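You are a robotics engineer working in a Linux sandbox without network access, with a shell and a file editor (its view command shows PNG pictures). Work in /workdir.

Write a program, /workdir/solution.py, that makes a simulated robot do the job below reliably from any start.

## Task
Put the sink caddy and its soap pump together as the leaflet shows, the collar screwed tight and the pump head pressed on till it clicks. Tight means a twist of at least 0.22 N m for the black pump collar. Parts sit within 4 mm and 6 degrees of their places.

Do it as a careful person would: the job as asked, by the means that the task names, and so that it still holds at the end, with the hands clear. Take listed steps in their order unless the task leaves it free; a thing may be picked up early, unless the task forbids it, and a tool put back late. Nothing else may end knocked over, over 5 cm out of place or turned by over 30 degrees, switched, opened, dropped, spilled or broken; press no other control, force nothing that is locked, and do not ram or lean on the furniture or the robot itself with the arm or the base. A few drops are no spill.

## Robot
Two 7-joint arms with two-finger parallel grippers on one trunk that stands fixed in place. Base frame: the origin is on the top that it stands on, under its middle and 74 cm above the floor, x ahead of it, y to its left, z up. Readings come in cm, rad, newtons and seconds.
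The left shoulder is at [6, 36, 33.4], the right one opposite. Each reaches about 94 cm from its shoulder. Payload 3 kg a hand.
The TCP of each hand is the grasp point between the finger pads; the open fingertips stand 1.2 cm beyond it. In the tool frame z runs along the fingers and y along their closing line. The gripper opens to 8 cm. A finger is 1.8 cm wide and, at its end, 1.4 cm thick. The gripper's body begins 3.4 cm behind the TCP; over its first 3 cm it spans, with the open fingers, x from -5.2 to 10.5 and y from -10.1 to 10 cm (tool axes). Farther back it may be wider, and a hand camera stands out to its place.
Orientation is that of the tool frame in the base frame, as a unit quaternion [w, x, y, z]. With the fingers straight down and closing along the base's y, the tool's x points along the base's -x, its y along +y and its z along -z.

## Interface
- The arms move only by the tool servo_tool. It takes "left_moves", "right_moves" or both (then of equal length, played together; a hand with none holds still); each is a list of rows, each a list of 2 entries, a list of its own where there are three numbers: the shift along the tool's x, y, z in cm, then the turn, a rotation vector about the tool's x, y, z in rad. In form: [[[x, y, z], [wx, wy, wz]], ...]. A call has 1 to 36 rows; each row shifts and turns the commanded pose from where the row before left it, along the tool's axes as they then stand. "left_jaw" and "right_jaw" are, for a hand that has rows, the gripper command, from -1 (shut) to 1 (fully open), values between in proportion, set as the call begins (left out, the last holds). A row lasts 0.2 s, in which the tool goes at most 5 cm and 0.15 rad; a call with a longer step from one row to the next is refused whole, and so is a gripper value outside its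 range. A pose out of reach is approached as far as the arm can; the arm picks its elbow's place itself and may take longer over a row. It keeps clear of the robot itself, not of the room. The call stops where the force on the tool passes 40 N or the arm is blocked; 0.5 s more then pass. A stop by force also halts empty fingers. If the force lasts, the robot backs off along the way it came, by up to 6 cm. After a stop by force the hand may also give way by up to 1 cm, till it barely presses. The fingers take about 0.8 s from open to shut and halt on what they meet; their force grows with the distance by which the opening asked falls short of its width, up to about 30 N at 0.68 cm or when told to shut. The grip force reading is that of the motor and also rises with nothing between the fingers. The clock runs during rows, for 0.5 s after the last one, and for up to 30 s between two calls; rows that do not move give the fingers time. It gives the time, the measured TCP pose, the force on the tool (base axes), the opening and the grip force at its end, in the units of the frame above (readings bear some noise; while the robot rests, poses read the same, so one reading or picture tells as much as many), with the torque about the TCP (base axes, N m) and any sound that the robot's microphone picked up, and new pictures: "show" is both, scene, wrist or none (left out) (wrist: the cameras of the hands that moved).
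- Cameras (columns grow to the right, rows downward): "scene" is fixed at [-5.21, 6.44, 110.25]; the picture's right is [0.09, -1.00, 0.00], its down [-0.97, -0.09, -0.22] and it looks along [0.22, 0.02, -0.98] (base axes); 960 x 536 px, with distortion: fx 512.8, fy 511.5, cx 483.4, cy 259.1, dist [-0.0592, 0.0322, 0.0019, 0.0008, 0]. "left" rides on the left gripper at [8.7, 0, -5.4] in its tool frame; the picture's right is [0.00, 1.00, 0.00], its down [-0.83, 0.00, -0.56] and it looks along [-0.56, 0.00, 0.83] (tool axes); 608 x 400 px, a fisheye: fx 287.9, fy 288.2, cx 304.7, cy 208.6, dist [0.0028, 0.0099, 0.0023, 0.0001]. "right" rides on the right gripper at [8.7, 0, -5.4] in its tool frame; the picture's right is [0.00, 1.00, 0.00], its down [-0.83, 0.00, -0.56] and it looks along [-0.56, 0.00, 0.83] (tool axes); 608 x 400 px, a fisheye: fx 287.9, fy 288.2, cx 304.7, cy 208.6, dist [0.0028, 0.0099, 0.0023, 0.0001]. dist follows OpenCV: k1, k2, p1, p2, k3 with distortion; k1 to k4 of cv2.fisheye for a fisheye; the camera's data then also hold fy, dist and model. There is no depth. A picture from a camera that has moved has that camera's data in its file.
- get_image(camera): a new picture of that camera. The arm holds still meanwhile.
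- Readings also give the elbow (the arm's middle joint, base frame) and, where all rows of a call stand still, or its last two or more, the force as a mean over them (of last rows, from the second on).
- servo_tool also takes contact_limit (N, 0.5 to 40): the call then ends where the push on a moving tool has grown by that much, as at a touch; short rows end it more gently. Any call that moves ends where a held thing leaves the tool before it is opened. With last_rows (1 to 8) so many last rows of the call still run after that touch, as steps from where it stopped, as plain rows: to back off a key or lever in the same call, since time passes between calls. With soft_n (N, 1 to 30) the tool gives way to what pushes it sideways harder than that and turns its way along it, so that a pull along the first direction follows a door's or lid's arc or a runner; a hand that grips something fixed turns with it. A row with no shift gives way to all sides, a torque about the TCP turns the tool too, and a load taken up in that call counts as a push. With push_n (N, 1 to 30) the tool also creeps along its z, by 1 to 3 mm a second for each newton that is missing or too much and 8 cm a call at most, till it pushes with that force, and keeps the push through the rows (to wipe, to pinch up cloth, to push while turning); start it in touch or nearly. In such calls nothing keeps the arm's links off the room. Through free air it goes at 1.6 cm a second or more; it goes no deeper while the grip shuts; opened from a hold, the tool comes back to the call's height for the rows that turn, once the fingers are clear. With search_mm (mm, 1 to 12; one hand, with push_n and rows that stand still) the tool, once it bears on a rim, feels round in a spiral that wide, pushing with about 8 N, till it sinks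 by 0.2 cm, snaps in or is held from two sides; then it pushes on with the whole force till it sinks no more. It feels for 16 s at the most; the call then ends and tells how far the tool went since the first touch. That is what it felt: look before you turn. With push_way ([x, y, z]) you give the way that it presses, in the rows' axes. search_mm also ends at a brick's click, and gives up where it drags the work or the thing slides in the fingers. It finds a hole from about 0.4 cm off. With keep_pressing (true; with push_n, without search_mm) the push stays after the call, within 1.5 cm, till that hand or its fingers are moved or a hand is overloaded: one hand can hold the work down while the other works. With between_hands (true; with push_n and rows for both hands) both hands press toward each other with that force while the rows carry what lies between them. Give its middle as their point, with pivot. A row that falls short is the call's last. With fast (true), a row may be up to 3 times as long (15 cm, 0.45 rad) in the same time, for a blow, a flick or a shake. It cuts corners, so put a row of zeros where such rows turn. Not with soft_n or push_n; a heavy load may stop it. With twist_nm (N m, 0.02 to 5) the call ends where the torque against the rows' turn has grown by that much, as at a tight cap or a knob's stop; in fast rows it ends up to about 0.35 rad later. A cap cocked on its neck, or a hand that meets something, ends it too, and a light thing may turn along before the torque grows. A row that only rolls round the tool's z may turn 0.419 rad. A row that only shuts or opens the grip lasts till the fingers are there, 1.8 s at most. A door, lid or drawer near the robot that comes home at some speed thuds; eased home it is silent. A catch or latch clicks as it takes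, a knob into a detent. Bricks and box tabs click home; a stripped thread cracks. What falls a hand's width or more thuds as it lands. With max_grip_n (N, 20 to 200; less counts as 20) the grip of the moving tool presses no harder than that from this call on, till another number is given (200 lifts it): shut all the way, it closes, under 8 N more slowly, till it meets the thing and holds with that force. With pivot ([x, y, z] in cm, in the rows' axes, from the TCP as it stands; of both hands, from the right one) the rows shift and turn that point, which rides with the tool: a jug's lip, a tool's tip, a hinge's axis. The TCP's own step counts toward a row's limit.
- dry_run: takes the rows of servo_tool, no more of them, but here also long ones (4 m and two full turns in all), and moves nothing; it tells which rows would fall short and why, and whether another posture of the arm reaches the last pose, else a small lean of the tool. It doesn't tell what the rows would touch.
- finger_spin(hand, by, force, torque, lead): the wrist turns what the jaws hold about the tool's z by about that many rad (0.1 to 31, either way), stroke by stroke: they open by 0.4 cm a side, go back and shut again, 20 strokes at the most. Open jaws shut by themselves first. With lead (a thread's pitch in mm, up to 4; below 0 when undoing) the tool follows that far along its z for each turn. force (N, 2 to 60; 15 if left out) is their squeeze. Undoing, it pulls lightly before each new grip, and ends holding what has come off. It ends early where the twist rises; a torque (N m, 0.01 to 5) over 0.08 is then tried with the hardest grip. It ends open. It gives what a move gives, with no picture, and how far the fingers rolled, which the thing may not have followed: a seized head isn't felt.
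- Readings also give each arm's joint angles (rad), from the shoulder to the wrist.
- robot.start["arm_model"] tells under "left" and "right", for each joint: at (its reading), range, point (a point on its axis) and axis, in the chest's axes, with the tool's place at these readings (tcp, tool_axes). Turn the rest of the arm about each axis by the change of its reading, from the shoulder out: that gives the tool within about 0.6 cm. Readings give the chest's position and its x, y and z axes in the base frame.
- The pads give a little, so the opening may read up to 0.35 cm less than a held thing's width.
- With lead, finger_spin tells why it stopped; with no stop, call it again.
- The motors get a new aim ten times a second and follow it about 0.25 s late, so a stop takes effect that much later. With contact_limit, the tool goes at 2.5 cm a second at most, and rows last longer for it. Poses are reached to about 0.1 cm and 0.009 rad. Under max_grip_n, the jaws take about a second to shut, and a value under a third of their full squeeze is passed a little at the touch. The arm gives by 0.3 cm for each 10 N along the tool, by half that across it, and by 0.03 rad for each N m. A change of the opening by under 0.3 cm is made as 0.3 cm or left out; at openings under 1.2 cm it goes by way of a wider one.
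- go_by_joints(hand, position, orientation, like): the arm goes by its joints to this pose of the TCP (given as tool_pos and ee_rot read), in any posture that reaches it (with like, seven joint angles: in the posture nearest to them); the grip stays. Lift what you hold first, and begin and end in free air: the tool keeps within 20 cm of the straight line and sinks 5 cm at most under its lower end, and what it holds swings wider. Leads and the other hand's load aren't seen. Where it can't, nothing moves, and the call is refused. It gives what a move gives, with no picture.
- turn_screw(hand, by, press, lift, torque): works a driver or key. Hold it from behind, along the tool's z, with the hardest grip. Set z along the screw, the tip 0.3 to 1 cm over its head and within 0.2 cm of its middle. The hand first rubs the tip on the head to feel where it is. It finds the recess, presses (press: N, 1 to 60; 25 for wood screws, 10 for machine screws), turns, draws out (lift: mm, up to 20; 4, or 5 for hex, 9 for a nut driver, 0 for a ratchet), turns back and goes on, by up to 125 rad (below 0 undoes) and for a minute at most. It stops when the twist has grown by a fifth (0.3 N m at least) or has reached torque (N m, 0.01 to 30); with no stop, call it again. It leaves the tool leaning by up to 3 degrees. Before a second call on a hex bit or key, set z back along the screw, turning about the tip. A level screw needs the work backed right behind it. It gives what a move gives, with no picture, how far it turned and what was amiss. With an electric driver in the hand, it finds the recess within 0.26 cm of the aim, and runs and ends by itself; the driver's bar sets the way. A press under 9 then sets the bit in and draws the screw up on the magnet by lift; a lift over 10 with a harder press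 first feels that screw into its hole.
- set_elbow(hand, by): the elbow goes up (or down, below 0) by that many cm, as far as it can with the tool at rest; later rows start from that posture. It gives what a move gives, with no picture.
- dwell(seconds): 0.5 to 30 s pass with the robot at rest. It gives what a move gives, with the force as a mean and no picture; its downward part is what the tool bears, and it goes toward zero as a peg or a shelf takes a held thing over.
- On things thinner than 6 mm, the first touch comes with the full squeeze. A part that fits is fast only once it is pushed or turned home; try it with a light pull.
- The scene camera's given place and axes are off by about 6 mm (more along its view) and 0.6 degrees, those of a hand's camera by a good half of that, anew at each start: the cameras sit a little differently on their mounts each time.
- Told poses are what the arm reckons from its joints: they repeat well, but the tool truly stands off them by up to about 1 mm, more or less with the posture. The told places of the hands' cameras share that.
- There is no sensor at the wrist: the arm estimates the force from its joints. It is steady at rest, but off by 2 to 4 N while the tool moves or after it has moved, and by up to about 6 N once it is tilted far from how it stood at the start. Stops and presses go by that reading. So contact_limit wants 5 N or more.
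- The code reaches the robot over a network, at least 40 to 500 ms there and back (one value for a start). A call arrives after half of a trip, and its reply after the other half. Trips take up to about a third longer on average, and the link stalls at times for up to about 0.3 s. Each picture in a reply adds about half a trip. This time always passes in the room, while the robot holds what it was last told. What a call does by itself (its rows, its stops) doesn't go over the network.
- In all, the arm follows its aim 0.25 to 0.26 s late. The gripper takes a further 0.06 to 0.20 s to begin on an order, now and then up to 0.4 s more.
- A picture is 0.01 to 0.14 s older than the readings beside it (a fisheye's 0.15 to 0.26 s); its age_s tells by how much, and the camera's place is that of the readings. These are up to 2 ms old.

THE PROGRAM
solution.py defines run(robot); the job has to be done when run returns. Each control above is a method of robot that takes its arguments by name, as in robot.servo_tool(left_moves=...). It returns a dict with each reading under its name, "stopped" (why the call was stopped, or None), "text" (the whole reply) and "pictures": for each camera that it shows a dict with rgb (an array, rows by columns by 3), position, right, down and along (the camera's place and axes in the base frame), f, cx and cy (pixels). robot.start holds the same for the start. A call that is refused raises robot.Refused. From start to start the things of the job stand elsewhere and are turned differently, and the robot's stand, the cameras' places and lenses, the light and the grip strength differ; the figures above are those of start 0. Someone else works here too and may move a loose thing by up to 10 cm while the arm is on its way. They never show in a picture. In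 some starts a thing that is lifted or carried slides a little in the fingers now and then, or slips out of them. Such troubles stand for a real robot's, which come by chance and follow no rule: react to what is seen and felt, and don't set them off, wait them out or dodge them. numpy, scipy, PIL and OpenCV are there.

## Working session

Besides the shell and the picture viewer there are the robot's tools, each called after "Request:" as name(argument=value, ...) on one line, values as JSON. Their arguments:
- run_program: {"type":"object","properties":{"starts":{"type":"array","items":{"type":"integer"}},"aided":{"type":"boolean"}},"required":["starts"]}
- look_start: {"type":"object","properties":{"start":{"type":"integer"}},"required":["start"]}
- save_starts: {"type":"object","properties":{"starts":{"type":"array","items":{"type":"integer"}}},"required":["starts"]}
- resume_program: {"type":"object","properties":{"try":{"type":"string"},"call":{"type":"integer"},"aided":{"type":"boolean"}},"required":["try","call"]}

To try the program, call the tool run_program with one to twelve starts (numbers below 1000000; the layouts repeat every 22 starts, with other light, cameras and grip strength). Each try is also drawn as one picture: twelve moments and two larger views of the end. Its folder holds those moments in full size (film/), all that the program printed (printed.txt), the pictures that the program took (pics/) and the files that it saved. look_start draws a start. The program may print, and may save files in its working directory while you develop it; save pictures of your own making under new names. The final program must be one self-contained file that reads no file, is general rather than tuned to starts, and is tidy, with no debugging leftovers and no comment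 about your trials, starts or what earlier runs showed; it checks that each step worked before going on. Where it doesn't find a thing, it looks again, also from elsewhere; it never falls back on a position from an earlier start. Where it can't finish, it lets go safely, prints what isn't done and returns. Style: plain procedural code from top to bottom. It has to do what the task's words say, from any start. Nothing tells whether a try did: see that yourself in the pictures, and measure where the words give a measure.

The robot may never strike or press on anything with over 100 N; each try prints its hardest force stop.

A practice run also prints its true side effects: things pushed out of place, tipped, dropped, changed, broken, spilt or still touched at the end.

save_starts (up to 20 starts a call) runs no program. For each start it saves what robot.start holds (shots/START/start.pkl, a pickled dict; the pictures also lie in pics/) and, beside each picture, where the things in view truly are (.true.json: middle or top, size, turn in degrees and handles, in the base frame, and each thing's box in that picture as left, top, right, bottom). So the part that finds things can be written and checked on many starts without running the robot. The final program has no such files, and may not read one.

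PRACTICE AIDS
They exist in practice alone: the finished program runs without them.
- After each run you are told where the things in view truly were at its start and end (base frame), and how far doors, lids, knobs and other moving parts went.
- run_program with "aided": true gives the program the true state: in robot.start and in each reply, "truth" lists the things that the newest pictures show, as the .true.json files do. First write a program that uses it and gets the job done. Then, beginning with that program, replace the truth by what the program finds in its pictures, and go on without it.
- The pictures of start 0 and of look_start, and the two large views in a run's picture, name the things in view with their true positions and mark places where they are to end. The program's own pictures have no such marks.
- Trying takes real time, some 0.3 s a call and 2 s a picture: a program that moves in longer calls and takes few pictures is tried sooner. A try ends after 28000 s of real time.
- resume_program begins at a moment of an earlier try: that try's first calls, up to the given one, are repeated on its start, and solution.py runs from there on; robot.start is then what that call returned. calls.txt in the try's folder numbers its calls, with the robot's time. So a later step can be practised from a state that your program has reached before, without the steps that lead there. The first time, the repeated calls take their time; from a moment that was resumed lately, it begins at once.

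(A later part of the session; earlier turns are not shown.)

```bash
cd /workdir; cat src/80_handle.py
```

```text
# ---------------------------------------------------------------- picking up and setting in

def grip_of(thing):
    """How the thing is held now."""
    return Record(pose=inverse(thing.pose), width=thing.width)


def matched(thing, pose):
    """Of the poses in which the thing looks as it does in this one, the one that is turned least from how it is now."""
    now, count = pose_of(thing), HOLDS[thing.kind][0]
    if thing.kind == 'ball':
        return shift(moved(pose, thing.shape.middle) - middle_of(thing)) @ now
    if count <= 4:
        return min(pose @ alike(thing), key=lambda other: np.linalg.norm(turn_of(other @ inverse(now))))
    pose = min(pose @ alike(thing)[::count], key=lambda other: angle_between(other[:3, 2], now[:3, 2]))
    now = turn(turn_between(now[:3, 2], pose[:3, 2])) @ now
    return shift((pose - now)[:3, 3]) @ now


def farthest(thing, one, other):
    """How far the thing's points are apart, at most, in two poses."""
    points = thing.shape.middle[None] if thing.kind == 'ball' else thing.rough.cloud
    return np.linalg.norm(moved(one, points) - moved(other, points), axis=1).max()


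def onto(thing, pose):
    """The tool's pose that puts the held thing there."""
    return matched(thing, pose) @ inverse(thing.pose)


def best_shift(thing, views, reach):
    """The level shift, within reach, that lays the thing's outline best on the views' edges."""
    offsets = square(reach, 0.1)
    scores = stroke_share(thing, views, offsets, with_neighbours([thing])) * (1 - 0.2 * np.linalg.norm(offsets, axis=1) / reach)
    return shift(offsets[scores.argmax()])


def confirm(thing, views):
    """Fit the thing in these views of it; it has to be about where it was thought to be.

    The ball mirrors the bare table, so that its outline may be too faint to improve on what is known."""
    prepare(thing, views)
    before, fits = thing.pose, [(0.3 * (thing.kind == 'ball'), thing.pose)]
    spread = [0.4, 0.4, 0.06, 0.02, 0.02, 0.001 if HOLDS[thing.kind][0] > 4 and abs(thing.pose[2, 2]) > 0.7 else 0.1]
    for thing.pose, reaches, handicap in ((before, (8, 5, 3, 2, 1.5), 0), (best_shift(thing, views, 0.7) @ before, (3, 2, 1.5), 0.1)):
        adjust([thing], views, [loosen_thing(thing, spread)] + nudges(views, STEADY), reaches)
        fits.append((edge_support(thing, views)[0] - handicap, thing.pose))
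    thing.pose = max(fits, key=lambda entry: entry[0])[1]
    if thing.kind == 'post':
        find_hole(thing, views, 25)
    seen = belief(thing, views)
    dev_fit('confirm', [thing], views, None, seen, thing.belief, np.array([fit[0] for fit in fits]))  # DEV
    if seen < (0.12 if thing.kind == 'ball' else np.clip(0.55 * thing.belief, 0.2, 0.38)):
        thing.pose, thing.belief = before, 0.0
        raise Trouble(f'the {thing.name} is not where it was')
    if farthest(thing, thing.pose, before) > 1:
        raise Trouble(f'the {thing.name} lies differently')


def pick(thing, plan):
    """Take the thing as planned and lift it."""
    hand, grip, views = plan.hand, plan.grip, []
    thing.pose = thing.pose @ plan.turn
    make_way(hand, plan.pick.joints)
    set_jaws(hand, max(grip.open, gap_now(hand)))
    travel(hand, plan.pick.chain[0], plan.pick.joints[0])
    set_jaws(hand, grip.open)
    for back in (2.5, 0):
        views.append(take_view(hand))
        confirm(thing, views[-2:])
        glide(hand, [thing.pose @ grip.pose @ shift(-Z * back)], 0.8 if back else 0.4, contact_limit=9)
    set_jaws(hand, 0)
    note('gripped', thing.name, gap_now(hand), grip.width, force_now(hand))  # DEV
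    if abs(gap_now(hand) - grip.width + 0.12) > 0.35:
        set_jaws(hand, grip.open)
        world.troubles.append((hand, world.aims[hand]))
        thing.belief = 0.0
        raise Trouble(f'the {thing.name} was not gripped')
    off = inverse(tool_now(hand)) @ thing.pose @ grip.pose
    thing.pose = shift(off[:3, 3] * [1, 0, 1]) @ turn(turn_of(off) * Y) @ inverse(grip.pose)
    thing.hand, thing.width, thing.taken, thing.awkward = hand, gap_now(hand) + 0.12, thing.pose, False
    lift = plan.pick.chain[2] @ inverse(plan.pick.chain[1])
    glide(hand, [shift(Z * 1.0) @ world.aims[hand], lift @ world.aims[hand]])
    check_held(thing)


def check_held(thing):
    if gap_now(thing.hand) < thing.width - 0.6:
        raise Trouble(f'the {thing.name} slipped out')


def in_hand_spread(thing):
    return [0.1, 0.04, 0.1, 0.015, 0.06, 0.06 if thing.kind == 'head' else 0.015]


def possible_slides(thing, views):
    """Shifts after which the thing is still between the pads, but for those that these views could hardly show."""
    slides = square(1.8, 0.15)[:, [0, 2, 1]]
    points = moved(thing.taken, thing.shape.cloud)
    touching = points[np.abs(points[:, 1]) > thing.width / 2 - 0.15][:, ::2]
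    ray = unit(world.lenses[thing.hand][:3, 3])
    possible = np.abs(slides @ ray) < 1.6 * np.abs(slides @ np.cross(ray, Y)) + (0.8 if len(views) > 1 else 0.05)
    if len(touching):
        possible &= cdist(-slides[:, ::2], touching - [0, 0.2], 'chebyshev').min(axis=1) < 0.8
    return np.vstack([np.zeros(3), slides[possible]])


def fit_in_hand(thing, views, angles):
    """Fit the held thing from the likeliest of its slides and of these turns between the pads."""
    tool, free, slides, tries = tool_now(thing.hand), variant(thing, hand=None), possible_slides(thing, views), []
    prepare(free, views)
    for angle in angles:
        free.pose = tool @ turn(Y * angle) @ thing.taken
        scores = stroke_share(free, views, slides @ tool[:3, :3].T, with_neighbours([free]))
        scores *= (1 - 0.05 * np.linalg.norm(slides, axis=1) - 0.2 * abs(angle))
        tries.append((scores.max(), shift(slides[scores.argmax()]) @ turn(Y * angle) @ thing.taken))
    fits, starts = [], [thing.taken]
    for pose in [thing.pose] + [pose for _, pose in sorted(tries, key=lambda entry: -entry[0])[:2]]:
        if all(farthest(thing, pose, other) > 0.3 for other in starts):
            starts.append(pose)
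    for thing.pose in starts:
        adjust([thing], views, [loosen_thing(thing, in_hand_spread(thing))], (5, 3, 2))
        change = thing.pose @ inverse(thing.taken)
        handicap = 0.07 + 0.03 * np.linalg.norm(change[:3, 3]) + 0.3 * min(0.5, abs(turn_of(change)[1]))
        fits.append((np.mean([edge_support(thing, [view])[0] for view in views]) - handicap * bool(fits), thing.pose))
    thing.pose = max(fits, key=lambda entry: entry[0])[1]
    note('in hand', thing.name, edge_support(thing, views)[0], *[(round(s, 2), moved(p, thing.shape.middle) - moved(thing.taken, thing.shape.middle), round(turn_of(p @ inverse(thing.taken))[1] / DEG)) for s, p in fits])  # DEV
    return edge_support(thing, views)[0]


def find_in_hand(thing, views):
    """Find how the thing sits between the fingers, where it may have slid or turned since it was taken."""
    check_held(thing)
    step = min(0.14, 0.7 / thing.shape.radius)
    support = fit_in_hand(thing, views, [0] if thing.kind == 'ball' else np.arange(-4, 5) * step)
    if support < 0.3 and thing.kind != 'ball':
        support = fit_in_hand(thing, views, np.arange(-1.2, 1.2, step))
    if support < 0.24 and world.doubts.count(thing.name) < 2:
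        world.doubts.append(thing.name)
        thing.belief = 0.0
        raise Trouble(f'it is not clear how the {thing.name} is held')


def bring(thing, seat_of):
    """Carry the held thing to just before its seat; the arm's postures for setting it in are returned."""
    hand = thing.hand
    for there in (False, True):
        view = take_view(hand)
        find_in_hand(thing, [view])
        if there:
            follow_base([view])
        seat = seat_of(thing.name)
        chains, costs = place_options(thing, grip_of(thing), seat, make_scene([thing.name], seat.on))
        costs += 3 * there * np.linalg.norm(turn_of(chains[:, 0] @ inverse(tool_now(hand))), axis=1)
        place = best_chain(hand, chains, costs, around(hand))
        if not np.isfinite(place.cost):
            thing.awkward = True
            raise Trouble(f'the {thing.name} cannot be set in as it is held')
        make_way(hand, place.joints)
        if there and np.abs(place.joints[0] - joints_now(hand)).max() < 0.6 and np.abs(place.chain[0] - tool_now(hand)).max() < 2.5:
            glide(hand, [place.chain[0]], contact_limit=9)
        else:
            travel(hand, place.chain[0], place.joints[0])
    return place.joints


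def measure(thing, targets, point, views):
    """Fit the held thing and, round the point, the things that it is to go into; these move as one."""
    find_in_hand(thing, views)
    lean = {'post': 0.015, 'base': 0.0005}.get(targets[0].kind, 0.002)
    loose = [loosen(targets, 'pose', point, [0.1, 0.1, 0.02, lean, lean, 0.003]),
             *nudges([view for view in views if view.hand != thing.hand], UNSURE)]
    adjust(targets, views, loose, (10, 6), point)
    adjust([thing, *targets], views, loose + [loosen_thing(thing, in_hand_spread(thing))], (4, 3, 2, 1.5), point)
    dev_fit('both', [thing, *targets], views, point)  # DEV


def line_up(thing, seat_of, gate, postures):
    """Hold the thing just before the gate, in line with it as both hands' cameras see it."""
    hand, observer = thing.hand, OTHER[thing.hand]
    seat = seat_of(thing.name)
    glide(hand, [shift(-seat.way * (gate.depth + 1.1)) @ onto(thing, seat.pose)], 0.6, contact_limit=8)
    point = moved(seat.pose, Z * gate.height) - seat.way * gate.depth
    ray = point - (tool_now(hand) @ world.lenses[hand])[:3, 3]
    sides = [(from_front(70), 0.5), (from_front(15), 0.5)] if thing.kind == 'rail' else [(from_aside(ray), 1.8)]
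    views = [view for cost_of, content in sides
             for view in glance(observer, point, cost_of, ignore=[thing.name, *seat.on], others=postures, content=content)]
    for again in range(4):
        measure(thing, [world.things[name] for name in gate.targets], point, [take_view(hand), *views])
        seat = seat_of(thing.name)
        goal = shift(-seat.way * (gate.depth + 0.5)) @ onto(thing, seat.pose)
        miss = moved(goal @ thing.pose, Z * gate.height) - moved(pose_of(thing), Z * gate.height)
        note('miss', thing.name, miss)  # DEV
        glide(hand, [shift(miss) @ world.aims[hand] if again and thing.kind == 'rail' else goal], 0.3, contact_limit=8)
        if np.linalg.norm(np.cross(miss, seat.way)) < gate.slack:
            return
        views = views[:-1] + [take_view(observer)] if views else []


def slide(thing, seat, depth):
    """Move the held thing on till it is depth cm from its seat, feeling for the hole if it meets a rim; False if it sticks.

    A collar that is nearly down may have caught its thread, and would take the bottle along if it were drawn back."""
    hand, laid = thing.hand, thing.kind in ('grid', 'stone')
    ahead = (onto(thing, seat.pose) - world.aims[hand])[:3, 3] @ seat.way - depth
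    tool = shift(seat.way * ahead) @ world.aims[hand]
    stop = servo(hand, [tool], 0.15 if ahead < 5 else 0.3, contact_limit=7)
    short = (tool - tool_now(hand))[:3, 3] @ seat.way
    note('slid', thing.name, stop, 'short', short, force_now(hand), (tool_now(hand) - tool)[:3, 3])  # DEV
    check_held(thing)
    if short > (0.45 if thing.kind == 'collar' else 0.3) and seat.way[2] < -0.9 and not laid:
        servo(hand, [], still=2, push_n=10, search_mm=4, push_way=(seat.way @ tool_now(hand)[:3, :3]).tolist())
        short = (tool - tool_now(hand))[:3, 3] @ seat.way
        note('searched', world.reply['stopped'], 'short', short, force_now(hand), (tool_now(hand) - tool)[:3, 3], dev_text())  # DEV
        check_held(thing)
    return short < (1.0 if thing.kind == 'collar' else 0.7 if laid else 0.3)


def let_go(thing):
    hand = thing.hand
    thing.hand, thing.pose = None, pose_of(thing)
    set_jaws(hand, min(8, thing.width + 1.0))
    glide(hand, [world.aims[hand] @ shift(-Z * 2), world.aims[hand] @ shift(-Z * BACK_OFF)])


def come_down(way):
    """Bring the hand to where its work, as planned by plan_touch, begins."""
    if way is None:
        raise Trouble('no hand gets there')
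    make_way(way.hand, way.joints)
    travel(way.hand, way.chain[0], way.joints[0])
    set_jaws(way.hand, way.gap)
    glide(way.hand, [way.chain[1]], 0.6, contact_limit=9)
    return way.hand


def push(thing, goal, way, far, *heights, off=0.0):
    """Push the thing to the goal with the fingertips; False if no hand gets at it."""
    plans = [plan_push(thing, goal, way, far, heights, gap, off) for gap in (0, 8)]
    plan = min(filter(None, plans), key=lambda plan: plan.cost, default=None)
    if plan:
        hand = come_down(plan)
        thing.pose = goal
        servo(hand, plan.chain[-1:], 0.15, still=2, contact_limit=7)
        note('pushed', thing.name, hand, plan.gap, way, far, plan.chain[-1][:3, 2], world.reply['stopped'], force_now(hand), (tool_now(hand) - plan.chain[-1])[:3, 3])  # DEV
        clear = shift(-way * 0.4) @ world.aims[hand]
        glide(hand, [clear, clear @ shift(-Z * 6)])
    return bool(plan)


def recover():
    """After a trouble: note what has been lost, and draw empty hands back from things."""
    world.floor = world.lowest
    for hand in HANDS:
        servo(hand, [], still=1)
        for thing in held_by(hand):
            if gap_now(hand) < thing.width - 0.6:
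                thing.hand, thing.pose, thing.belief = None, pose_of(thing), 0.0
                set_jaws(hand, min(8, thing.width + 1))
        ways = [world.aims[hand], world.aims[hand] @ shift(-Z * 5), shift(Z * 5) @ world.aims[hand]]
        room = hand_room(ways, gap_now(hand), around(hand), load_of(hand))
        if not held_by(hand) and room[0] < 2 and room[1:].max() > room[0]:
            servo(hand, [ways[1 if room[1] > room[2] - 1 else 2]], 1.0, contact_limit=12)
```

```bash
cd /workdir; cat src/85_places.py
```

```text
# ---------------------------------------------------------------- where the leaflet wants the things

# For each thing: what it rests on and where, in the base's axes; how far above that it is let go, how deep it has then
# gone in, and how much sooner it may be let go.
PLACES = {
    'bottle': ('base', (D['bx'], D['by'], 0.63), 0, 1.77, 0.4),
    'barrel': ('bottle', (0, 0, 1.0), 0, 10.6, 0.8),
    'ball': ('barrel', (0, 0, 7.0), 4.8, 0, 0.4),
    'spring': ('barrel', (0, 0, 8.4), 2.3, 1.1, 0.6),
    'plunger': ('barrel', (0, 0, 10.6), 0, 1.2, 0.6),
    'collar': ('barrel', (0, 0, 9.4), 0.9, 4.6, 0.2),
    'head': ('collar', (0, 0, 4.35), 0, 1.15, 0),
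    'post 1': ('base', (D['sx'], D['sy1'], 0.4), 0, 2.0, 0.4),
    'post 2': ('base', (D['sx'], D['sy2'], 0.4), 0, 2.0, 0.4),
    'cup': ('base', (D['cx'], D['cy'], 1.1), 0, 1.3, 0.4),
    'grid': ('base', (D['gx'], D['gy'], 1.86), 0, 0.5, 0.2),
    'stone': ('base', (D['gx'], D['gy'], 3.2), 0, 0.5, 0.2),
    'brush': ('cup', (0, 0, 0.4), 0, 3.6, 0.6)}
RAIL_IN = 18.37
POST_PLAY = 0.65
LAY_ROLL = 33 * DEG


def place_of(name):
    """The pose in which the thing is to end."""
    things = world.things
    if name == 'rail':
        far, near = (moved(things[post].pose, Z * D['oz']) for post in ('post 1', 'post 2'))
        return shift(near + unit(far - near) * (RAIL_IN - D['ow'])) @ turn(turn_between(Z, near - far))
    parent, offset = PLACES[name][:2]
    pose = things['base'].pose.copy()
    pose[:3, 3] = things[parent].pose[:3, 3] + pose[:3, :3] @ offset
    return pose


def seat_of(name):
    """Where and how the thing is let go.

    The rail leaves no room for an upright hand, so grid and stone are laid in aslant; the grid lands on the rims of its
    pocket that a finger can push it in from."""
    place = place_of(name)
    if name == 'rail':
        return make_seat(place, RAIL_IN, ['post 1', 'post 2'], -place[:3, 2])
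    parent, _, lift, depth, early = PLACES[name]
    if name in ('grid', 'stone'):
        half, back, right, up = (D['gw'], 0.65, 0.15, 0.6) if name == 'grid' else (D['ew'], -0.65, 0, -0.1)
        place = place @ shift(-half - back, -right, up) @ turn(-Y * LAY_ROLL) @ shift(half, 0, 0)
    return make_seat(shift(Z * lift) @ place, depth, [parent, 'grid'] if name in CADDY else [parent, *PUMP], early=early)


def setting_hands(name):
    """The hands that may set the thing in, the better one first; the rail's has to leave room for the other's camera."""
    return HANDS if name in PUMP else ('right',) if name == 'rail' else HANDS[::-1]


def gates_of(name):
    """The narrow places on the way in: how far from the seat, which height of the thing enters what, and the slack there."""
    if name == 'rail':
        return [Record(depth=depth, height=0, targets=[post], slack=0.15)
                for depth, post in ((RAIL_IN, 'post 2'), (RAIL_IN - D['sy1'] + D['sy2'], 'post 1'))]
    parent, _, _, depth, _ = PLACES[name]
    height = D['tz'] if name == 'barrel' else 0
    targets = [other for other in world.built if other in PUMP and other not in ('ball', 'spring')] if name in PUMP[1:] else [parent]
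    return [Record(depth=depth - height, height=height, targets=targets, slack=0.25 if name in ('grid', 'stone', 'brush') else 0.12)]


def misfit(thing):
    """How far the thing's middle is from its place, in the base's axes, and by what angle it is turned from it."""
    place = place_of(thing.name)
    offset = (middle_of(thing) - moved(place, thing.shape.middle)) @ world.things['base'].pose[:3, :3]
    return offset, np.linalg.norm(turn_of(matched(thing, place) @ inverse(pose_of(thing))))


def views_of(point, ignore):
    """A view of the point by each hand, from where it is if that will do."""
    views = []
    for hand in sorted(HANDS, key=lambda hand: np.linalg.norm(tool_now(hand)[:3, 3] - point)):
        views += glance(hand, point, from_afresh(views, point), ignore=ignore, content=6)
    return views


def likely_poses(thing, views):
    """Where the thing may have come to rest after it was let go; first of all, at its place."""
    place, (ahead, left) = matched(thing, place_of(thing.name)), world.things['base'].pose[:3, :2].T
    if thing.name == 'grid':
        return [place] + [settle(thing, shift(Z - ahead * back - left * 0.3) @ place) for back in (0, 0.4, 0.8, 1.2, 1.6)]
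    if thing.name == 'stone':
        return [place, best_shift(variant(thing, pose=place), views, 1.4) @ place]
    shifts = {'collar': [Z * 0.45, Z * 0.9], 'head': [Z * 0.8], 'rail': [-left * far for far in (0.4, 0.8, 1.3)]}
    return [place] + [shift(offset) @ place for offset in shifts.get(thing.name, [])]


def end_support(thing, views, height):
    """How well the views bear out the part of the thing that is beyond this height."""
    upper = thing.shape.edges[:, 0, 2] > height
    return edge_support(variant(thing, shape=variant(thing.shape, edges=thing.shape.edges[upper], sharp=thing.shape.sharp[upper])), views)[0]


def fit_at_place(thing):
    """Look at the thing with both hands' cameras and fit it at its place, or as it was let go; returns its misfit.

    Only its knob tells how far the rail is in, and only its top tells the barrel from the bottle's neck."""
    name = thing.name
    top = moved(place_of(name), thing.shape.middle * [1, 1, 1.8])
    views = views_of(top, [name, *seat_of(name).on])
    follow_base(views)
    prepare(thing, views)
    fits, lean = [], min(0.05, 0.15 / thing.shape.radius)
    for thing.pose in likely_poses(thing, views) + [thing.pose]:
        adjust([thing], views, [loosen_thing(thing, [0.2, 0.2, 0.2, lean, lean, 0.06])] + nudges(views, STEADY), (5, 3, 2, 1.5))
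        fits.append(((end_support(thing, views, D['rl'] - 0.1) if name == 'rail' else belief(thing, views)) * (0.92 if fits else 1), thing.pose))
    thing.pose = max(fits, key=lambda entry: entry[0])[1]
    thing.belief = min(belief(thing, views), end_support(thing, views, D['fz1'] + 0.2) - 0.08 if name == 'barrel' else 1)
    dev_fit('after', [thing], views, top, thing.belief, np.array([fit[0] for fit in fits]), *misfit(thing))  # DEV
    return misfit(thing) if thing.belief > 0.25 else (np.full(3, np.inf), np.inf)


def shows_in_bore(view, name):
    """Seen from straight above, the ball lights up the barrel's dark floor, and the spring gilds its wall."""
    barrel = world.things['barrel']
    adjust([barrel], [view], nudges([view], UNSURE), (6, 4, 2), moved(barrel.pose, Z * D['yz']))
    circle = np.array([turn(Z * angle * DEG)[:3, 0] for angle in range(0, 360, 15)])
    image = colour_map(view, 'gold') if name == 'spring' else np.float32(view.image).mean(axis=2)
    middle, floor, wall, coil = (sample(image, project(view, moved(barrel.pose, circle * radius + Z * height)))
                                 for radius, height in ((0.15, 7.7), (0.35, 7.7), (0.73, 10), (0.63, 10.4)))
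    dev_fit('bore', [barrel], [view], moved(barrel.pose, Z * D['yz']), name, float(coil.mean()), float(np.percentile([middle, floor], 25) / (np.median(wall) + 1e-6)), world.heard, size=1.6)  # DEV
    return coil.mean() > 0.2 if name == 'spring' else np.percentile([middle, floor], 25) > 0.5 * np.median(wall)


def in_bore(thing):
    """Whether the ball or the spring is deep in the barrel; if no camera can look into it, no fall may have been heard."""
    mouth, looked = moved(world.things['barrel'].pose, Z * D['yz']), False
    thing.pose, thing.belief = place_of(thing.name), 0.0
    for hand in sorted(HANDS, key=lambda hand: np.linalg.norm(tool_now(hand)[:3, 3] - mouth)):
        for view in glance(hand, mouth, lambda rays: 300 * angle_between(rays, -Z) ** 2, distances=(13, 15), ignore=PUMP, content=0):
            if angle_between(mouth - camera_pose(view)[:3, 3], -Z) < 0.12:
                looked = True
                if shows_in_bore(view, thing.name):
                    return True
        park(hand)
    return not looked and 'thud' not in world.heard


def push_home(thing, offset, angle, first):
    """Push the rail, the grid or the stone the last of the way to its place; False if it needs no push, or none can be given."""
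    place, (ahead, left, _) = matched(thing, place_of(thing.name)), world.things['base'].pose[:3, :3].T
    if np.abs(offset[:2]).max() > 2.5 or abs(offset[2]) > 1 or angle > 0.3:
        return False
    if thing.name == 'rail':
        return offset[1] < -0.2 and push(thing, shift(left * 0.25) @ place, left, 1.1 - offset[1], place[2, 3] - 0.7)
    if thing.name == 'grid':
        if not (first or offset[0] < -0.2 or offset[2] > 0.15 or angle > 2.5 * DEG) or offset[1] > 0.6:
            return False
        pushed = push(thing, shift(left * offset[1]) @ place, ahead, max(-offset[0], 1.5) + 0.5, BASE_TOP + 0.35)
        return push(thing, shift(left * 0.1) @ place, left, max(-offset[1], 0.3) + 0.7, BASE_TOP + 0.35) or pushed
    twist, axis = turn_of(place @ inverse(thing.pose))[2], int(abs(offset[1]) > abs(offset[0]))
    if abs(twist) > 3 * DEG and abs(offset[axis]) < 0.3:
        end = 2.3 * np.sign(twist)
        return push(thing, turn_about(middle_of(thing) + left * end, Z * twist) @ thing.pose, ahead, 1.4, place[2, 3] + 0.6, off=-end)
    way = (ahead, left)[axis] * -np.sign(offset[axis])
    return abs(offset[axis]) > 0.2 and push(thing, shift(way * abs(offset[axis])) @ thing.pose, way, abs(offset[axis]) + 0.7, place[2, 3] + 0.6)


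def in_place(thing):
    """Whether the thing is seen to sit in its place; the collar need not be screwed down yet, nor the head pressed on."""
    if thing.hand or np.linalg.norm(misfit(thing)[0][:2]) > 3:
        return False
    if thing.name in ('ball', 'spring'):
        return in_bore(thing)
    offset, angle = fit_at_place(thing)
    for again in range(4 if thing.name in ('rail', 'grid', 'stone') else 0):
        if not push_home(thing, offset, angle, not again):
            break
        offset, angle = fit_at_place(thing)
    if thing.name == 'rail':
        return np.linalg.norm(offset) < 1.5
    if thing.name == 'collar':
        return np.linalg.norm(offset[:2]) < 0.4 and -0.3 < offset[2] < 1.9 and angle < 10 * DEG
    if thing.name == 'head':
        return np.linalg.norm(offset[:2]) < 0.45 and -0.4 < offset[2] < 1.1 and angle < 0.6
    return np.linalg.norm(offset[:2]) < (0.33 if thing.name == 'stone' else 0.45) and abs(offset[2]) < 0.35 and angle < 5.5 * DEG
```

```bash
cd /workdir; cat src/90_steps.py
```

```text
# ---------------------------------------------------------------- the steps

def tighten_collar(collar):
    """Screw the collar down till the twist rises; one that binds before it is down is undone a little first."""
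    for attempt in range(4):
        place = place_of('collar')
        lowest = place[2, 3] + 2.65
        spot = [*collar.pose[:2, 3] * 0.5 + place[:2, 3] * 0.5, max(collar.pose[2, 3] + 2.3, lowest)]
        hand = come_down(plan_touch(np.array([[shift(spot) @ fingers_down(yaw * DEG)] for yaw in range(0, 360, 30)]), 5.5, 'collar'))
        park(OTHER[hand])
        tight = False
        for by in [-3.0] * (attempt > 0 and collar.pose[2, 3] > place[2, 3] + 0.35) + [6.3] * 6:
            take_in(world.robot.finger_spin(hand=hand, by=by, force=20, torque=0.3, lead=3.0 * np.sign(by)))
            world.aims[hand] = tool_now(hand)
            note('spin', tool_now(hand)[:3, 3], gap_now(hand), dev_text())  # DEV
            tight = by > 0 and 'rose to the torque' in world.reply['text']
            if tight:
                break
            if tool_now(hand)[2, 3] < lowest:
                servo(hand, [shift(Z * (lowest - tool_now(hand)[2, 3])) @ tool_now(hand)])
        set_jaws(hand, 6)
        glide(hand, [shift(Z * BACK_OFF) @ tool_now(hand)])
        offset, angle = fit_at_place(collar)
        if tight and abs(offset[2]) < 0.3 and angle < 6 * DEG:
            return
        if np.linalg.norm(offset) > 2:
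            break
    raise Trouble('the collar does not go tight')


def finish_head(head):
    """Press the head till it has clicked, and turn its spout to the front."""
    for _ in range(5):
        offset, _ = misfit(head)
        twist = turn_of(place_of('head') @ inverse(head.pose))[2]
        spot = moved(place_of('head'), Z * offset[2])
        if 'snap' not in world.heard and offset[2] > 0.15:
            hand = come_down(plan_touch(np.array([[shift(spot + Z * 4.1) @ fingers_down(yaw * DEG)] for yaw in range(0, 360, 45)]), 0, 'head'))
            servo(hand, [shift(-Z * 2.2) @ world.aims[hand]], 0.1, contact_limit=28)
            note('pressed', world.reply['stopped'], force_now(hand), world.heard)  # DEV
        elif abs(twist) > 3.5 * DEG:
            yaw = turn_of(head.pose)[2]
            hand = come_down(plan_touch(np.array([[shift(spot + Z * 1.8) @ fingers_down(yaw + side)] for side in (0, np.pi)]), 4.2, 'head'))
            set_jaws(hand, 0)
            servo(hand, [turn_about(spot, Z * twist) @ world.aims[hand]], still=2)
            set_jaws(hand, 4.2)
        else:
            return
        glide(hand, [shift(Z * BACK_OFF) @ tool_now(hand)])
        if np.linalg.norm(fit_at_place(head)[0]) > 1.3:
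            break
    raise Trouble('the head does not sit right')


def went_through(rail, gate):
    """Feed the rail's tip through a post's hole; if it pushes the post along instead, it is drawn back."""
    seat, post, observer = seat_of('rail'), world.things[gate.targets[0]], OTHER[rail.hand]
    before = world.aims[rail.hand]
    free = slide(rail, seat, gate.depth - 1.5)
    view, fits = take_view(observer), []
    for push in (0, 0.5, 1.0, 1.5):
        pushed = variant(post, pose=shift(seat.way * push) @ post.pose)
        hole = moved(pushed.pose, Z * D['oz'])
        adjust([pushed], [view], [loosen([pushed], 'pose', hole, [0.1, 0.15, 0.02, 0.02, 0.02, 0.002])], (3, 2, 1.5))
        fits.append((edge_support(pushed, [view])[0], (moved(pushed.pose, Z * D['oz']) - moved(post.pose, Z * D['oz'])) @ seat.way))
    dev_fit('through', [post], [view], None, np.array(fits).ravel())  # DEV
    if free and max(fits)[1] < 0.8:
        return True
    servo(rail.hand, [shift(-seat.way * 0.6) @ before], 0.3)
    follow_base(glance(observer, middle_of(world.things['base']), from_bearing(0, 60), distances=(22, 28), ignore=['base']))
    return False


def set_in(thing):
    """Take the held thing to its seat and let it go there."""
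    hand, name = thing.hand, thing.name
    postures = bring(thing, seat_of)
    for gate in gates_of(name):
        for attempt in range(3):
            line_up(thing, seat_of, gate, postures)
            seat = seat_of(name)
            earlies = np.arange(0, seat.early + 0.01, 0.1)
            tools = [shift(-seat.way * early) @ onto(thing, seat.pose) for early in earlies]
            early = earlies[np.argmax(np.minimum(hand_room(tools, min(8, thing.width + 1), around(hand)), 0.08))]
            world.heard = ''
            if went_through(thing, gate) if name == 'rail' else slide(thing, seat, 0.8 if name == 'head' else early):
                break
        else:
            servo(hand, [shift(-seat.way * (seat.depth + 2)) @ onto(thing, seat.pose)], 0.5)
            thing.awkward = name in world.doubts
            world.doubts.append(name)
            raise Trouble(f'the {name} does not go in')
    if name == 'rail':
        slide(thing, seat, -POST_PLAY)
        for post in seat.on:
            world.things[post].pose = matched(world.things[post], place_of(post))
    if name == 'head':
        servo(hand, [shift(-Z * 0.55) @ onto(thing, seat.pose)], 0.08, contact_limit=22)
        note('pressed', world.reply['stopped'], force_now(hand), world.heard, pose_of(thing)[:3, 3] - seat.pose[:3, 3])  # DEV
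        servo(hand, [onto(thing, seat.pose) if 'snap' in world.heard else tool_now(hand)], 0.2)
    let_go(thing)


def room_at(spots, tree):
    """How far these spots are from the tree's points, the walls and the robot."""
    feet = [[-1, 0]] + [world.arms[hand].point[0, :2] for hand in HANDS]
    return np.min([tree.query(spots)[0], wall_room(spots) - 8, (cdist(spots[:, :2], feet) - [9, 14, 14]).min(axis=1)], axis=0)


def free_patches(thing):
    """Two places near the front of the base where the table has room for the thing."""
    spots = world.origin + square(36, 2)
    spots = spots[on_table(spots)]
    worth = np.minimum(room_at(spots + Z * 0.5, obstacles([thing.name])), thing.shape.radius + 7)
    worth -= 0.15 * np.linalg.norm(spots - world.origin + X * 14, axis=1)
    first = spots[worth.argmax()]
    return first, spots[np.argmax(worth - 100 * (np.linalg.norm(spots - first, axis=1) < 12))]


def spare_seats(thing):
    """Seats on the free table, for each way in which the thing can rest."""
    for spot in free_patches(thing):
        for lying, count in ways_to_rest(thing):
            for yaw in (0, 90, 45, 135, 180, 270)[:(1, 6, 4, 4, 1)[count]]:
                pose = shift(spot) @ turn(Z * yaw * DEG) @ lying @ shift(-thing.shape.weight)
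                yield make_seat(shift(Z * 0.1) @ settle(thing, pose), 0, early=0.4)


def put_down(thing):
    """Lower the held thing onto the free table, however it sits in the fingers, and let it go."""
    hand = thing.hand
    tools = np.array([shift(spot + Z * 1.5) @ fingers_down(yaw * DEG) for spot in free_patches(thing) for yaw in range(0, 360, 45)])
    chains = np.stack([shift(Z * (2 * thing.shape.radius + 2)) @ tools, tools], axis=1)
    way = best_chain(hand, chains, np.where(hand_room(tools, 8, around(hand)) > 0.1, 0.0, np.inf), around(hand))
    if not np.isfinite(way.cost):
        raise Trouble(f'there is no room to put the {thing.name} down')
    make_way(hand, way.joints)
    travel(hand, way.chain[0], way.joints[0])
    servo(hand, [way.chain[1]], 0.3, contact_limit=7)
    thing.belief = 0.0
    let_go(thing)


def plan_ahead(thing, without=None):
    """A plan to take the thing to its seat once all that comes before it is built, and another thing is out of the way."""
    things = world.things
    world.things = {name: other for name, other in things.items() if name != without}
    for name in ORDER[:ORDER.index(thing.name)]:
        if name not in world.built:
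            world.things[name] = variant(things[name], hand=None, pose=place_of(name))
    try:
        return plan_move(thing, seat_of(thing.name), setting_hands(thing.name), 1)
    finally:
        world.things = things


def set_aside(thing):
    """Set the thing down on the table, so that it can be taken from there to its seat; False if there is no way to."""
    for seat in islice((seat for seat in spare_seats(thing) if plan_ahead(variant(thing, hand=None, pose=seat.pose))), 6):
        if thing.hand:
            chains, costs = place_options(thing, grip_of(thing), seat, make_scene([thing.name]))
            plan = np.isfinite(best_chain(thing.hand, chains, costs, around(thing.hand)).cost)
        else:
            plan = plan_move(thing, seat, hands_for(middle_of(thing)), 2, spare=True)
        if plan:
            note('aside', thing.name, seat.pose[:3, 3], seat.pose[:3, 2])  # DEV
            if not thing.hand:
                pick(thing, plan)
            bring(thing, lambda _: seat)
            servo(thing.hand, [onto(thing, seat.pose)], 0.3, contact_limit=7)
            thing.belief = 0.0
            let_go(thing)
            return True
    return False


def shove(thing, enough):
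    """Push the thing along to where it has more room, and where enough holds for it; False if there is no way to."""
    scene, points = make_scene([thing.name]), moved(thing.pose, thing.rough.cloud)
    low, high = points[:, 2].min(), points[:, 2].max()
    steps = np.array([turn(Z * bearing * DEG)[:3, 0] * far for bearing in range(0, 360, 20) for far in (4, 8, 12)])
    room = np.minimum(room_at(middle_of(thing) + steps, scene.others), thing.shape.radius + 7) - 0.1 * np.linalg.norm(steps, axis=1)
    for step in steps[np.argsort(-room)[:30]]:
        path, goal = points + Z * 0.45 + np.linspace(0, 1, 13)[:, None, None] * step, shift(step) @ thing.pose
        free = scene.all.query(path, distance_upper_bound=0.5)[0].min(axis=1)
        if free[1:].min() >= min(0.35, free[0]) and on_table(path[-1]).all() and enough(variant(thing, pose=settle(thing, goal))):
            if push(thing, goal, unit(step), np.linalg.norm(step) + 0.5, low + 0.4, min(low + 1.1, high - 0.4)):
                thing.belief = 0.0
                return True
    return False


def ease(thing):
    """Make the thing easier to take, by the gentlest means that will do; but first look at it from near."""
    if not thing.checked:
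        find(thing.name)
        return
    tree = cKDTree(moved(thing.pose, thing.rough.cloud))
    apart = {name: tree.query(middle_of(world.things[name]))[0] for name in ORDER[ORDER.index(thing.name) + 1:]}
    neighbours = [name for name in sorted(apart, key=apart.get) if apart[name] < 11]
    if not (any(plan_ahead(thing, name) and set_aside(located(name)) for name in neighbours)
            or set_aside(thing) or shove(thing, plan_ahead) or shove(thing, bool)
            or any(set_aside(located(name)) for name in neighbours)):
        thing.belief = 0.0
        raise Trouble(f'there is no way to grip the {thing.name}')


def located(name):
    return find(name) if world.things[name].belief < 0.25 else world.things[name]


def advance(thing):
    """Take the thing to its seat or, if that can't be done in one go, to where it is easier to take."""
    if not thing.hand:
        thing = located(thing.name)
        plan = plan_move(thing, seat_of(thing.name), setting_hands(thing.name))
        note('plan', thing.name, plan and (plan.hand, round(plan.cost, 1), plan.grip.pose[:3, 3], plan.grip.pose[:3, 2], plan.pick.joints[0]))  # DEV
        if plan is None:
            return ease(thing)
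        pick(thing, plan)
    if thing.belief > 0 and not thing.awkward:
        set_in(thing)
    elif thing.belief == 0 or not set_aside(thing):
        put_down(thing)


def free_up(name):
    """While the base is bare, move a thing off that could not be taken from beside it later; True if there is no need to."""
    offset = np.abs(moved(inverse(world.things['base'].pose), middle_of(world.things[name])))[:2] - [D['Bx'], D['By']]
    if offset.max() > 9 or plan_ahead(located(name)):
        return True
    ease(world.things[name])
    return False


def install(name):
    """Take the thing a step further; True once it is seen to be in its place, and fast there."""
    thing = world.things[name]
    if not in_place(thing):
        advance(thing)
        return False
    if name == 'collar':
        tighten_collar(thing)
    if name == 'head':
        finish_head(thing)
    return True


def persist(work, name, tries):
    """Repeat the work on the thing till it is done, and go on after every trouble; False if it never is."""
    for _ in range(tries):
        try:
            for thing in [thing for hand in HANDS for thing in held_by(hand) if work is not install or thing.name != name]:
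                put_down(thing)
            if work(name):
                return True
        except Trouble as trouble:
            print(f'{name}: {trouble}'[:90])
            note('TROUBLE', name, trouble)  # DEV
            recover()
    return False


def build():
    if not world.built:  # DEV
        dev_mark('free')  # DEV
    for name in ORDER[1:]:
        if world.built:  # DEV
            break  # DEV
        persist(free_up, name, 5)
    for name in ORDER:
        if name in world.built:  # DEV
            continue  # DEV
        dev_mark(name)  # DEV
        if not persist(install, name, 16):
            raise Trouble(f'the {name} does not get into its place')
        if name in PUMP[1:-1]:
            world.things[name].pose = matched(world.things[name], place_of(name))
        world.built.append(name)


def clear_hands():
    """Set down whatever is still held, and take both hands away from the work."""
    for hand in sorted(HANDS, key=lambda hand: (bool(held_by(hand)), tool_now(hand)[2, 3])):
        for _ in range(4):
            try:
                for thing in held_by(hand):
                    put_down(thing)
                park(hand)
            except Trouble:
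                recover()


def run(robot):
    wake(robot)
    try:
        take_stock()
        build()
        print('The caddy and its pump are put together.')
    except Trouble as trouble:
        print(f"Giving up, as {trouble}. Not done: {', '.join(name for name in ORDER if name not in world.built)}.")
    clear_hands()
```

```bash
cd /workdir; cat src/40_see.py
```

```text
# ---------------------------------------------------------------- finding things

SURE = 0.45
BOARDS = ('pump board', 'caddy board')
FURNITURE = ('base', *BOARDS, 'leaflet')
LEVELS = {**{name: [(0, 0, D['Px'], D['Py'], BOARD_TOP)] for name in BOARDS},
          'base': [(0, 0, D['Bx'], D['By'], BASE_TOP), (D['bx'], D['by'], D['bh'], D['bh'], 0.63),
                   (D['gx'], D['gy'], D['ghx'], D['ghy'], D['gz']), (D['cx'], D['cy'], 2.6, 2.6, 1.1)]}
# For each kind: the colour that gives it away, the height at which that shows, and the ways in which it can rest
# (how it is tipped, how it is rolled before that, and how many times it looks the same in a turn on the table).
LOOKS = {
    'base': ('green', 2.4, []), 'pump board': ('blue', 0.8, []), 'caddy board': ('blue', 0.8, []),
    'bottle': ('pale', 5, [(0, 0, 4), (90, 0, 1)]),
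    'barrel': ('pale', 1.2, [(88, 0, 1)]),
    'ball': ('glint', 1.0, [(0, 0, 0)]),
    'spring': ('gold', 1.0, [(0, 0, 0), (90, 0, 2)]),
    'plunger': ('red', 0.6, [(0, 0, 0), (94, 0, 1)]),
    'collar': ('black', 1.8, [(0, 0, 0), (180, 0, 0), (90, 0, 1)]),
    'head': ('steel', 1.7, [(0, 0, 1), (180, 0, 1)]),
    'post': ('wood', 1.0, [(90, 0, 2)]),
    'rail': ('steel', 0.7, [(89, 0, 1)]),
    'cup': ('orange', 2.5, [(0, 0, 0), (180, 0, 0), (90, 0, 1)]),
    'grid': ('wood', 1.2, [(0, 0, 2), (180, 0, 2)]),
    'brush': ('wood', 3.5, [(0, 0, 0), (93, 0, 1)]),
    'stone': ('stone', 2.0, [(0, 0, 2), (90, 0, 2)])}


def ways_to_rest(thing):
    return [(turn(Y * tip * DEG) @ turn(Z * roll * DEG), count) for tip, roll, count in LOOKS[thing.kind][2]]


def ground(points):
    """The height of the table, a board or the base under each point."""
    height = np.zeros(len(points))
    for name, levels in LEVELS.items():
        if name in world.things:
            local = moved(inverse(world.things[name].pose), points)[:, :2]
            for x, y, half_x, half_y, z in levels:
                height[(np.abs(local - [x, y]) < [half_x, half_y]).all(axis=1)] = z
    return height


def on_table(points):
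    """Which points are over the free part of the table."""
    x, y = (points - world.origin)[:, :2].T
    feet = [([-1, 0], 9.5)] + [(world.arms[hand].point[0, :2] - [2, 0], 10.5) for hand in HANDS]
    free = np.all([np.linalg.norm(points[:, :2] - middle, axis=1) > radius for middle, radius in feet], axis=0)
    return free & (np.abs(y) < 58) & (x < 36) & (points[:, 0] > -3)


def square(reach, step):
    """Level offsets on a square grid."""
    line = np.linspace(-reach, reach, 2 * int(round(reach / step)) + 1)
    return np.stack(np.meshgrid(line, line, 0.0, indexing='ij'), axis=-1).reshape(-1, 3)


def settle(thing, pose):
    """The pose in which the thing comes to rest when it is set down like this."""
    for reach in (0.36, 0.08, 0.015, 0.003):
        points = moved(pose, thing.shape.cloud)
        foot = np.append(moved(pose, thing.shape.weight)[:2], points[:, 2].min())
        points = points[points[:, 2] < foot[2] + 1.5]
        slopes = square(reach, reach / 4)
        lifts = (ground(points) - points[:, 2] - slopes @ (points - foot).T).max(axis=1)
        best = (lifts + 0.02 * np.linalg.norm(slopes, axis=1)).argmin()
        pose = shift(Z * lifts[best]) @ turn_about(foot, np.cross(slopes[best], Z)) @ pose
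    return pose


def rests_near(thing, pose, reach):
    """The different rests that the thing finds when it is set down like this, give or take reach."""
    found, near = [], np.array([[0, 0, 0], X, -X, Y, -Y])
    spot = moved(pose, thing.shape.weight)
    for offset in near * reach if np.ptp(ground(spot + near * (reach + thing.shape.radius))) else near[:1]:
        rest = shift(-offset) @ settle(thing, shift(offset) @ pose)
        if all(abs(rest[2, 3] - other[2, 3]) > 0.3 or angle_between(rest[:3, 2], other[:3, 2]) > 0.1 for other in found):
            found.append(rest)
    return found


def rest_poses(thing, spot):
    """For each way in which the thing may rest, its poses at about this spot."""
    step = np.clip(50 / thing.shape.radius, 3, 22)
    if thing.kind in FURNITURE:
        return [[shift(spot * [1, 1, 0]) @ turn(Z * yaw * DEG) @ shift(-thing.shape.middle * [1, 1, 0]) for yaw in np.arange(-7, 8) * step]]
    ways = []
    for lying, count in ways_to_rest(thing):
        ways.append([])
        for yaw in np.linspace(0, 360 / count, pieces(360 / count, step), endpoint=False) if count else [0]:
            pose = shift(spot) @ turn(Z * yaw * DEG) @ lying @ shift(-thing.shape.weight)
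            ways[-1] += rests_near(thing, pose, 0.5 + thing.shape.radius / 4)
    return ways


def known_pixels(view, but):
    """The pixels that show things already found; of the boards and the base, only their edges."""
    mask = np.zeros(view.image.shape[:2], np.uint8)
    for thing in world.things.values():
        pose = parent_pose(thing, view) @ thing.pose
        if thing.name in LEVELS:
            for spot in project(view, moved(pose, thing.shape.edges[:, 0])).astype(int).tolist():
                cv2.circle(mask, spot, 3, 1, -1)
        elif thing.name != but:
            spots = project(view, moved(pose, thing.rough.cloud))
            spots = spots[in_picture(view, spots, -30)].astype(np.int32)
            if len(spots):
                cv2.fillConvexPoly(mask, cv2.convexHull(spots), 1)
    return cv2.dilate(mask, np.ones((3, 3), np.uint8))


def hints(thing, views, centre, reach):
    """Places, the likeliest first, where the views show the thing's colour with edges that nothing known accounts for."""
    colour, height, _ = LOOKS[thing.kind]
    spots = square(reach, 0.5) + centre * [1, 1, 0]
    side, width = int(np.sqrt(len(spots))), 1.5 if colour == 'red' else min(thing.shape.radius * 0.8, 9)
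    spots[:, 2] = ground(spots) + height
    total = weight = 0
    for view in views:
        evidence = blur(view.colours[colour], 1.5)
        if colour in ('pale', 'steel', 'wood', 'gold'):
            evidence *= blur(np.linalg.norm(stroke_map(view), axis=2), 2)
        where = project(view, spots)
        eye = camera_pose(view)[:3, 3]
        seen = in_picture(view, where) & (sample(known_pixels(view, thing.name), where) == 0)
        seen &= on_table(spots + (spots - eye) * (spots[:, 2] / np.maximum(eye[2] - spots[:, 2], 1))[:, None])
        seen[seen] = ~behind_robot(spots[seen], eye, view)
        share = blur(seen.reshape(side, side), width)
        total += np.sqrt(blur((sample(evidence, where) * seen).reshape(side, side), width) * share)
        weight += share
    free = on_table(spots)
    for name, decoy in world.decoys:
        free &= (name != thing.name) | (np.linalg.norm((spots - decoy)[:, :2], axis=1) > 2)
    heat = total / (weight + 1) * free.reshape(side, side)
    peaks = np.flatnonzero((heat == cv2.dilate(heat, np.ones((7, 7), np.uint8))) & (heat > max(0.02, 0.3 * heat.max())))
    return spots[peaks[np.argsort(-heat.ravel()[peaks])]]


def painted(thing, view, blockers):
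    """Points on the thing's faces that the view should show, their colours and their shares of the picture."""
    faces = thing.shape.faces[::1 + len(thing.shape.faces) // 150]
    points = moved(thing.pose, faces[:, :3])
    toward = unit(camera_pose(view)[:3, 3] - points)
    share = np.sum(toward @ thing.pose[:3, :3] * faces[:, 3:6], axis=1) * faces[:, 6]
    keep = np.flatnonzero(share > 0.2 * faces[:, 6])
    keep = keep[in_sight(points[keep] + 0.15 * toward[keep], view, blockers)]
    return points[keep], faces[keep, 7].astype(int), share[keep]


def colour_share(thing, views, offsets, blockers):
    """How much of the thing has the right colour in the views, when it is shifted by each offset; its rarest colour counts most."""
    good, area = np.zeros((len(COLOURS), len(offsets))), np.zeros(len(COLOURS))
    for view in views:
        points, colours, share = painted(thing, view, blockers)
        for k in np.unique(colours):
            where = project(view, points[colours == k] + offsets[:, None])
            good[k] += sample(view.colours[COLOURS[k]], where) @ share[colours == k]
            area[k] += share[colours == k].sum()
    return (good[area > 0] / area[area > 0, None]).min(axis=0) if area.any() else good[0]


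def stroke_share(thing, views, offsets, blockers):
    """How well the thing's outline follows the views' edges, when it is shifted by each offset."""
    good, length = np.zeros(len(offsets)), 40.0
    for view in views:
        place, span, _ = outline(variant(thing, shape=thing.rough), view, blockers)
        points = moved(thing.pose, place)
        stretch = (project(view, moved(thing.pose, place + span * 0.1)) - project(view, points)) * 10
        (u, v), size = unit(stretch).T, np.linalg.norm(stretch, axis=1)
        arrows = sample(view.wide, project(view, points + offsets[:, None]))
        good += arrows[..., 0] @ ((v * v - u * u) * size) - arrows[..., 1] @ (2 * u * v * size)
        length += size.sum()
    return good / length


def prepare(thing, views):
    """Give the views the maps that a search for the thing needs."""
    for view in views:
        view.colours = {COLOURS[k]: colour_map(view, COLOURS[k]) for k in np.unique(thing.shape.faces[:, 7]).astype(int)}
        width = 1.8 + thing.shape.radius / 8
        view.wide = blur(stroke_map(view), width) * width * 1.5


def belief(thing, views):
    """From 0 to 1, how well the views bear out that the thing is where it is thought to be."""
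    edges, colour = edge_support(thing, views)[0], colour_share(thing, views, np.zeros((1, 3)), with_neighbours([thing]))[0]
    return np.sqrt(edges) * colour * 1.3 if thing.kind == 'ball' else edges * np.sqrt(min(1, colour * (1 + 2 * (thing.kind == 'plunger'))))


def find_hole(post, views, lead=0):
    """Of the poses in which a post fills the same room, take the one that has its hole where the views show it."""
    flips = (0, np.pi) if abs(post.pose[2, 2]) < 0.7 else (0,)
    poses = [post.pose @ turn_about(post.shape.middle, Y * flip) @ turn(Z * roll) for flip in flips for roll in (0, np.pi / 2)]
    scores = [(lambda share, length: (share - 0.3) * length)(*edge_support(variant(post, pose=pose), views)) for pose in poses]
    note('  hole', np.array(scores))  # DEV
    post.pose = poses[np.argmax(scores) * (max(scores) > scores[0] + lead)]


def fit_resting(thing, views, reaches):
    """Fit a thing that may rest aslant, then as it would come to rest there; the belief in the better fit is returned."""
    fits, starts = [], [thing.pose]
    if thing.kind not in FURNITURE:
        adjust([thing], views, [loosen_thing(thing, [0.7, 0.7, 0.2, 0.1, 0.1, 0.2])], reaches)
        fits.append((belief(thing, views) * 0.85, thing.pose))
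        middle = moved(thing.pose, thing.shape.middle)
        starts = [shift((middle - moved(rest, thing.shape.middle)) * [1, 1, 0]) @ rest for rest in rests_near(thing, thing.pose, 0.6)
                  if angle_between(rest[:3, 2], thing.pose[:3, 2]) < 0.16 or thing.kind == 'ball']
    for thing.pose in starts:
        lean = 0.003 if np.abs(thing.pose[2, :3]).max() > 0.999 else 0.02
        adjust([thing], views, [loosen_thing(thing, [0.7, 0.7, 0.03, lean, lean, 0.1])], reaches)
        fits.append((belief(thing, views), thing.pose))
    best, thing.pose = max(fits, key=lambda entry: entry[0])
    if thing.kind == 'post':
        find_hole(thing, views)
    return best


def overlaps(thing):
    """Whether the thing would stand inside one that is already found."""
    points = moved(thing.pose, thing.rough.cloud)
    others = obstacles([thing.name, *LEVELS])
    return np.mean(others.query(points, distance_upper_bound=0.4)[0] < 0.4) > 0.2


def best_views(views, spot, count):
    """Some views, from different sides, that show the spot from near."""
    around = spot + np.vstack([np.eye(3), -np.eye(3)[:2]]) * 1.5 + Z * 0.5
    rays = np.array([spot - camera_pose(view)[:3, 3] for view in views])
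    worth = np.array([in_sight(around, view, world.things.values()).mean() * view.focal[0] for view in views])
    worth /= np.maximum(np.linalg.norm(rays, axis=1), 25)
    chosen = []
    while len(chosen) < count and worth.max() > 0.8:
        chosen.append(worth.argmax())
        worth *= np.minimum(1, 0.5 + angle_between(rays, rays[chosen[-1]]))
        worth[chosen] = 0
    return [views[k] for k in chosen]


def match_at(thing, views, ways, offsets):
    """Try the thing's poses, each shifted by these offsets; it is left in the best, and the belief in that is returned."""
    tries = []
    for rank, poses in enumerate(ways):
        found = []
        for thing.pose in poses:
            blockers = with_neighbours([thing])
            scores = stroke_share(thing, views, offsets, blockers)
            found.append((scores.max(), scores, thing.pose))
        found.sort(key=lambda entry: -entry[0])
        for _, scores, thing.pose in found[:4]:
            top = np.argsort(-scores)[:16]
            scores = scores[top] * (0.2 + colour_share(thing, views[:2], offsets[top], blockers))
            tries.append((scores.max() * (0.88 if rank else 1), rank, shift(offsets[top[scores.argmax()]]) @ thing.pose))
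    tries.sort(key=lambda entry: -entry[0])
    results, ranks = [(0.0, thing.pose)], []
    for score, rank, thing.pose in tries:
        if score > max(0.02 if thing.kind == 'ball' else 0.05, 0.7 * tries[0][0]) and ranks.count(rank) < 2:
            score = fit_resting(thing, views, (6, 4, 2.5, 1.5) if thing.shape.radius > 5 else (4, 2.5, 1.5))
            results.append((score * (0.88 if rank else 1) * (not overlaps(thing)), thing.pose))
            ranks.append(rank)
    best, thing.pose = max(results, key=lambda entry: entry[0])
    return best


def perches(kind):
    """The poses in which the boards' holders keep a thing of this kind."""
    board, poses = {'barrel': ('pump board', [shift(D['ax'], D['ay'], BOARD_TOP)]),
                    'post': ('caddy board', [shift(9.5, y, 1) @ turn(Z * np.pi / 2) for y in (6.2, -0.2)]),
                    'rail': ('caddy board', [shift(-1.5 + side * 10.07, -8.1, 2.7) @ turn(-Y * side * np.pi / 2) for side in (1, -1)])
                    }.get(kind, (None, []))
    return [world.things[board].pose @ pose for pose in poses]


def search(name, views, centre, reach, guess=None):
    """Look for the thing in its holder and in the guessed pose, then within reach of the centre; the likeliest find is returned."""
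    world.things.pop(name, None)
    thing = make_thing(name, shift(centre))
    prepare(thing, views)
    finds = [(0.0, thing.pose)]

    def likeliest():
        return max(finds, key=lambda entry: entry[0])

    for thing.pose in perches(thing.kind):
        chosen = best_views(views, middle_of(thing), 4)
        if chosen and not overlaps(thing) and np.abs(middle_of(thing) - centre)[:2].max() < reach + 1:
            adjust([thing], chosen, [loosen_thing(thing, [0.2, 0.2, 0.03, 0.01, 0.01, 0.02])], (4, 2.5, 1.5))
            finds.append((belief(thing, chosen) * 1.15, thing.pose))
            note('  perch', name, finds[-1][0], middle_of(thing), len(chosen))  # DEV
    if guess is not None and likeliest()[0] < SURE:
        thing.pose = guess
        chosen = best_views(views, middle_of(thing), 4)
        finds.append((fit_resting(thing, chosen, (6, 4, 2.5, 1.5)) * 0.9 if chosen else 0.0, thing.pose))
    span = 0.7 + thing.shape.radius * (0.75 if name in ('bottle', *FURNITURE) else 0.5)
    for spot in hints(thing, views, centre, reach)[:6] if likeliest()[0] < SURE else []:
        chosen = best_views(views, spot, 4)
        if chosen and likeliest()[0] < SURE:
            finds.append((match_at(thing, chosen, rest_poses(thing, spot), square(span, 0.28 + span / 30)), thing.pose))
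            note('  try', name, spot, finds[-1][0], middle_of(thing), len(chosen))  # DEV
    thing.belief, thing.pose = likeliest()
    note('search', name, thing.belief, middle_of(thing), angle_between(thing.pose[:3, 2], Z) / DEG, 'TRUE', tr(name))  # DEV
    return thing
```

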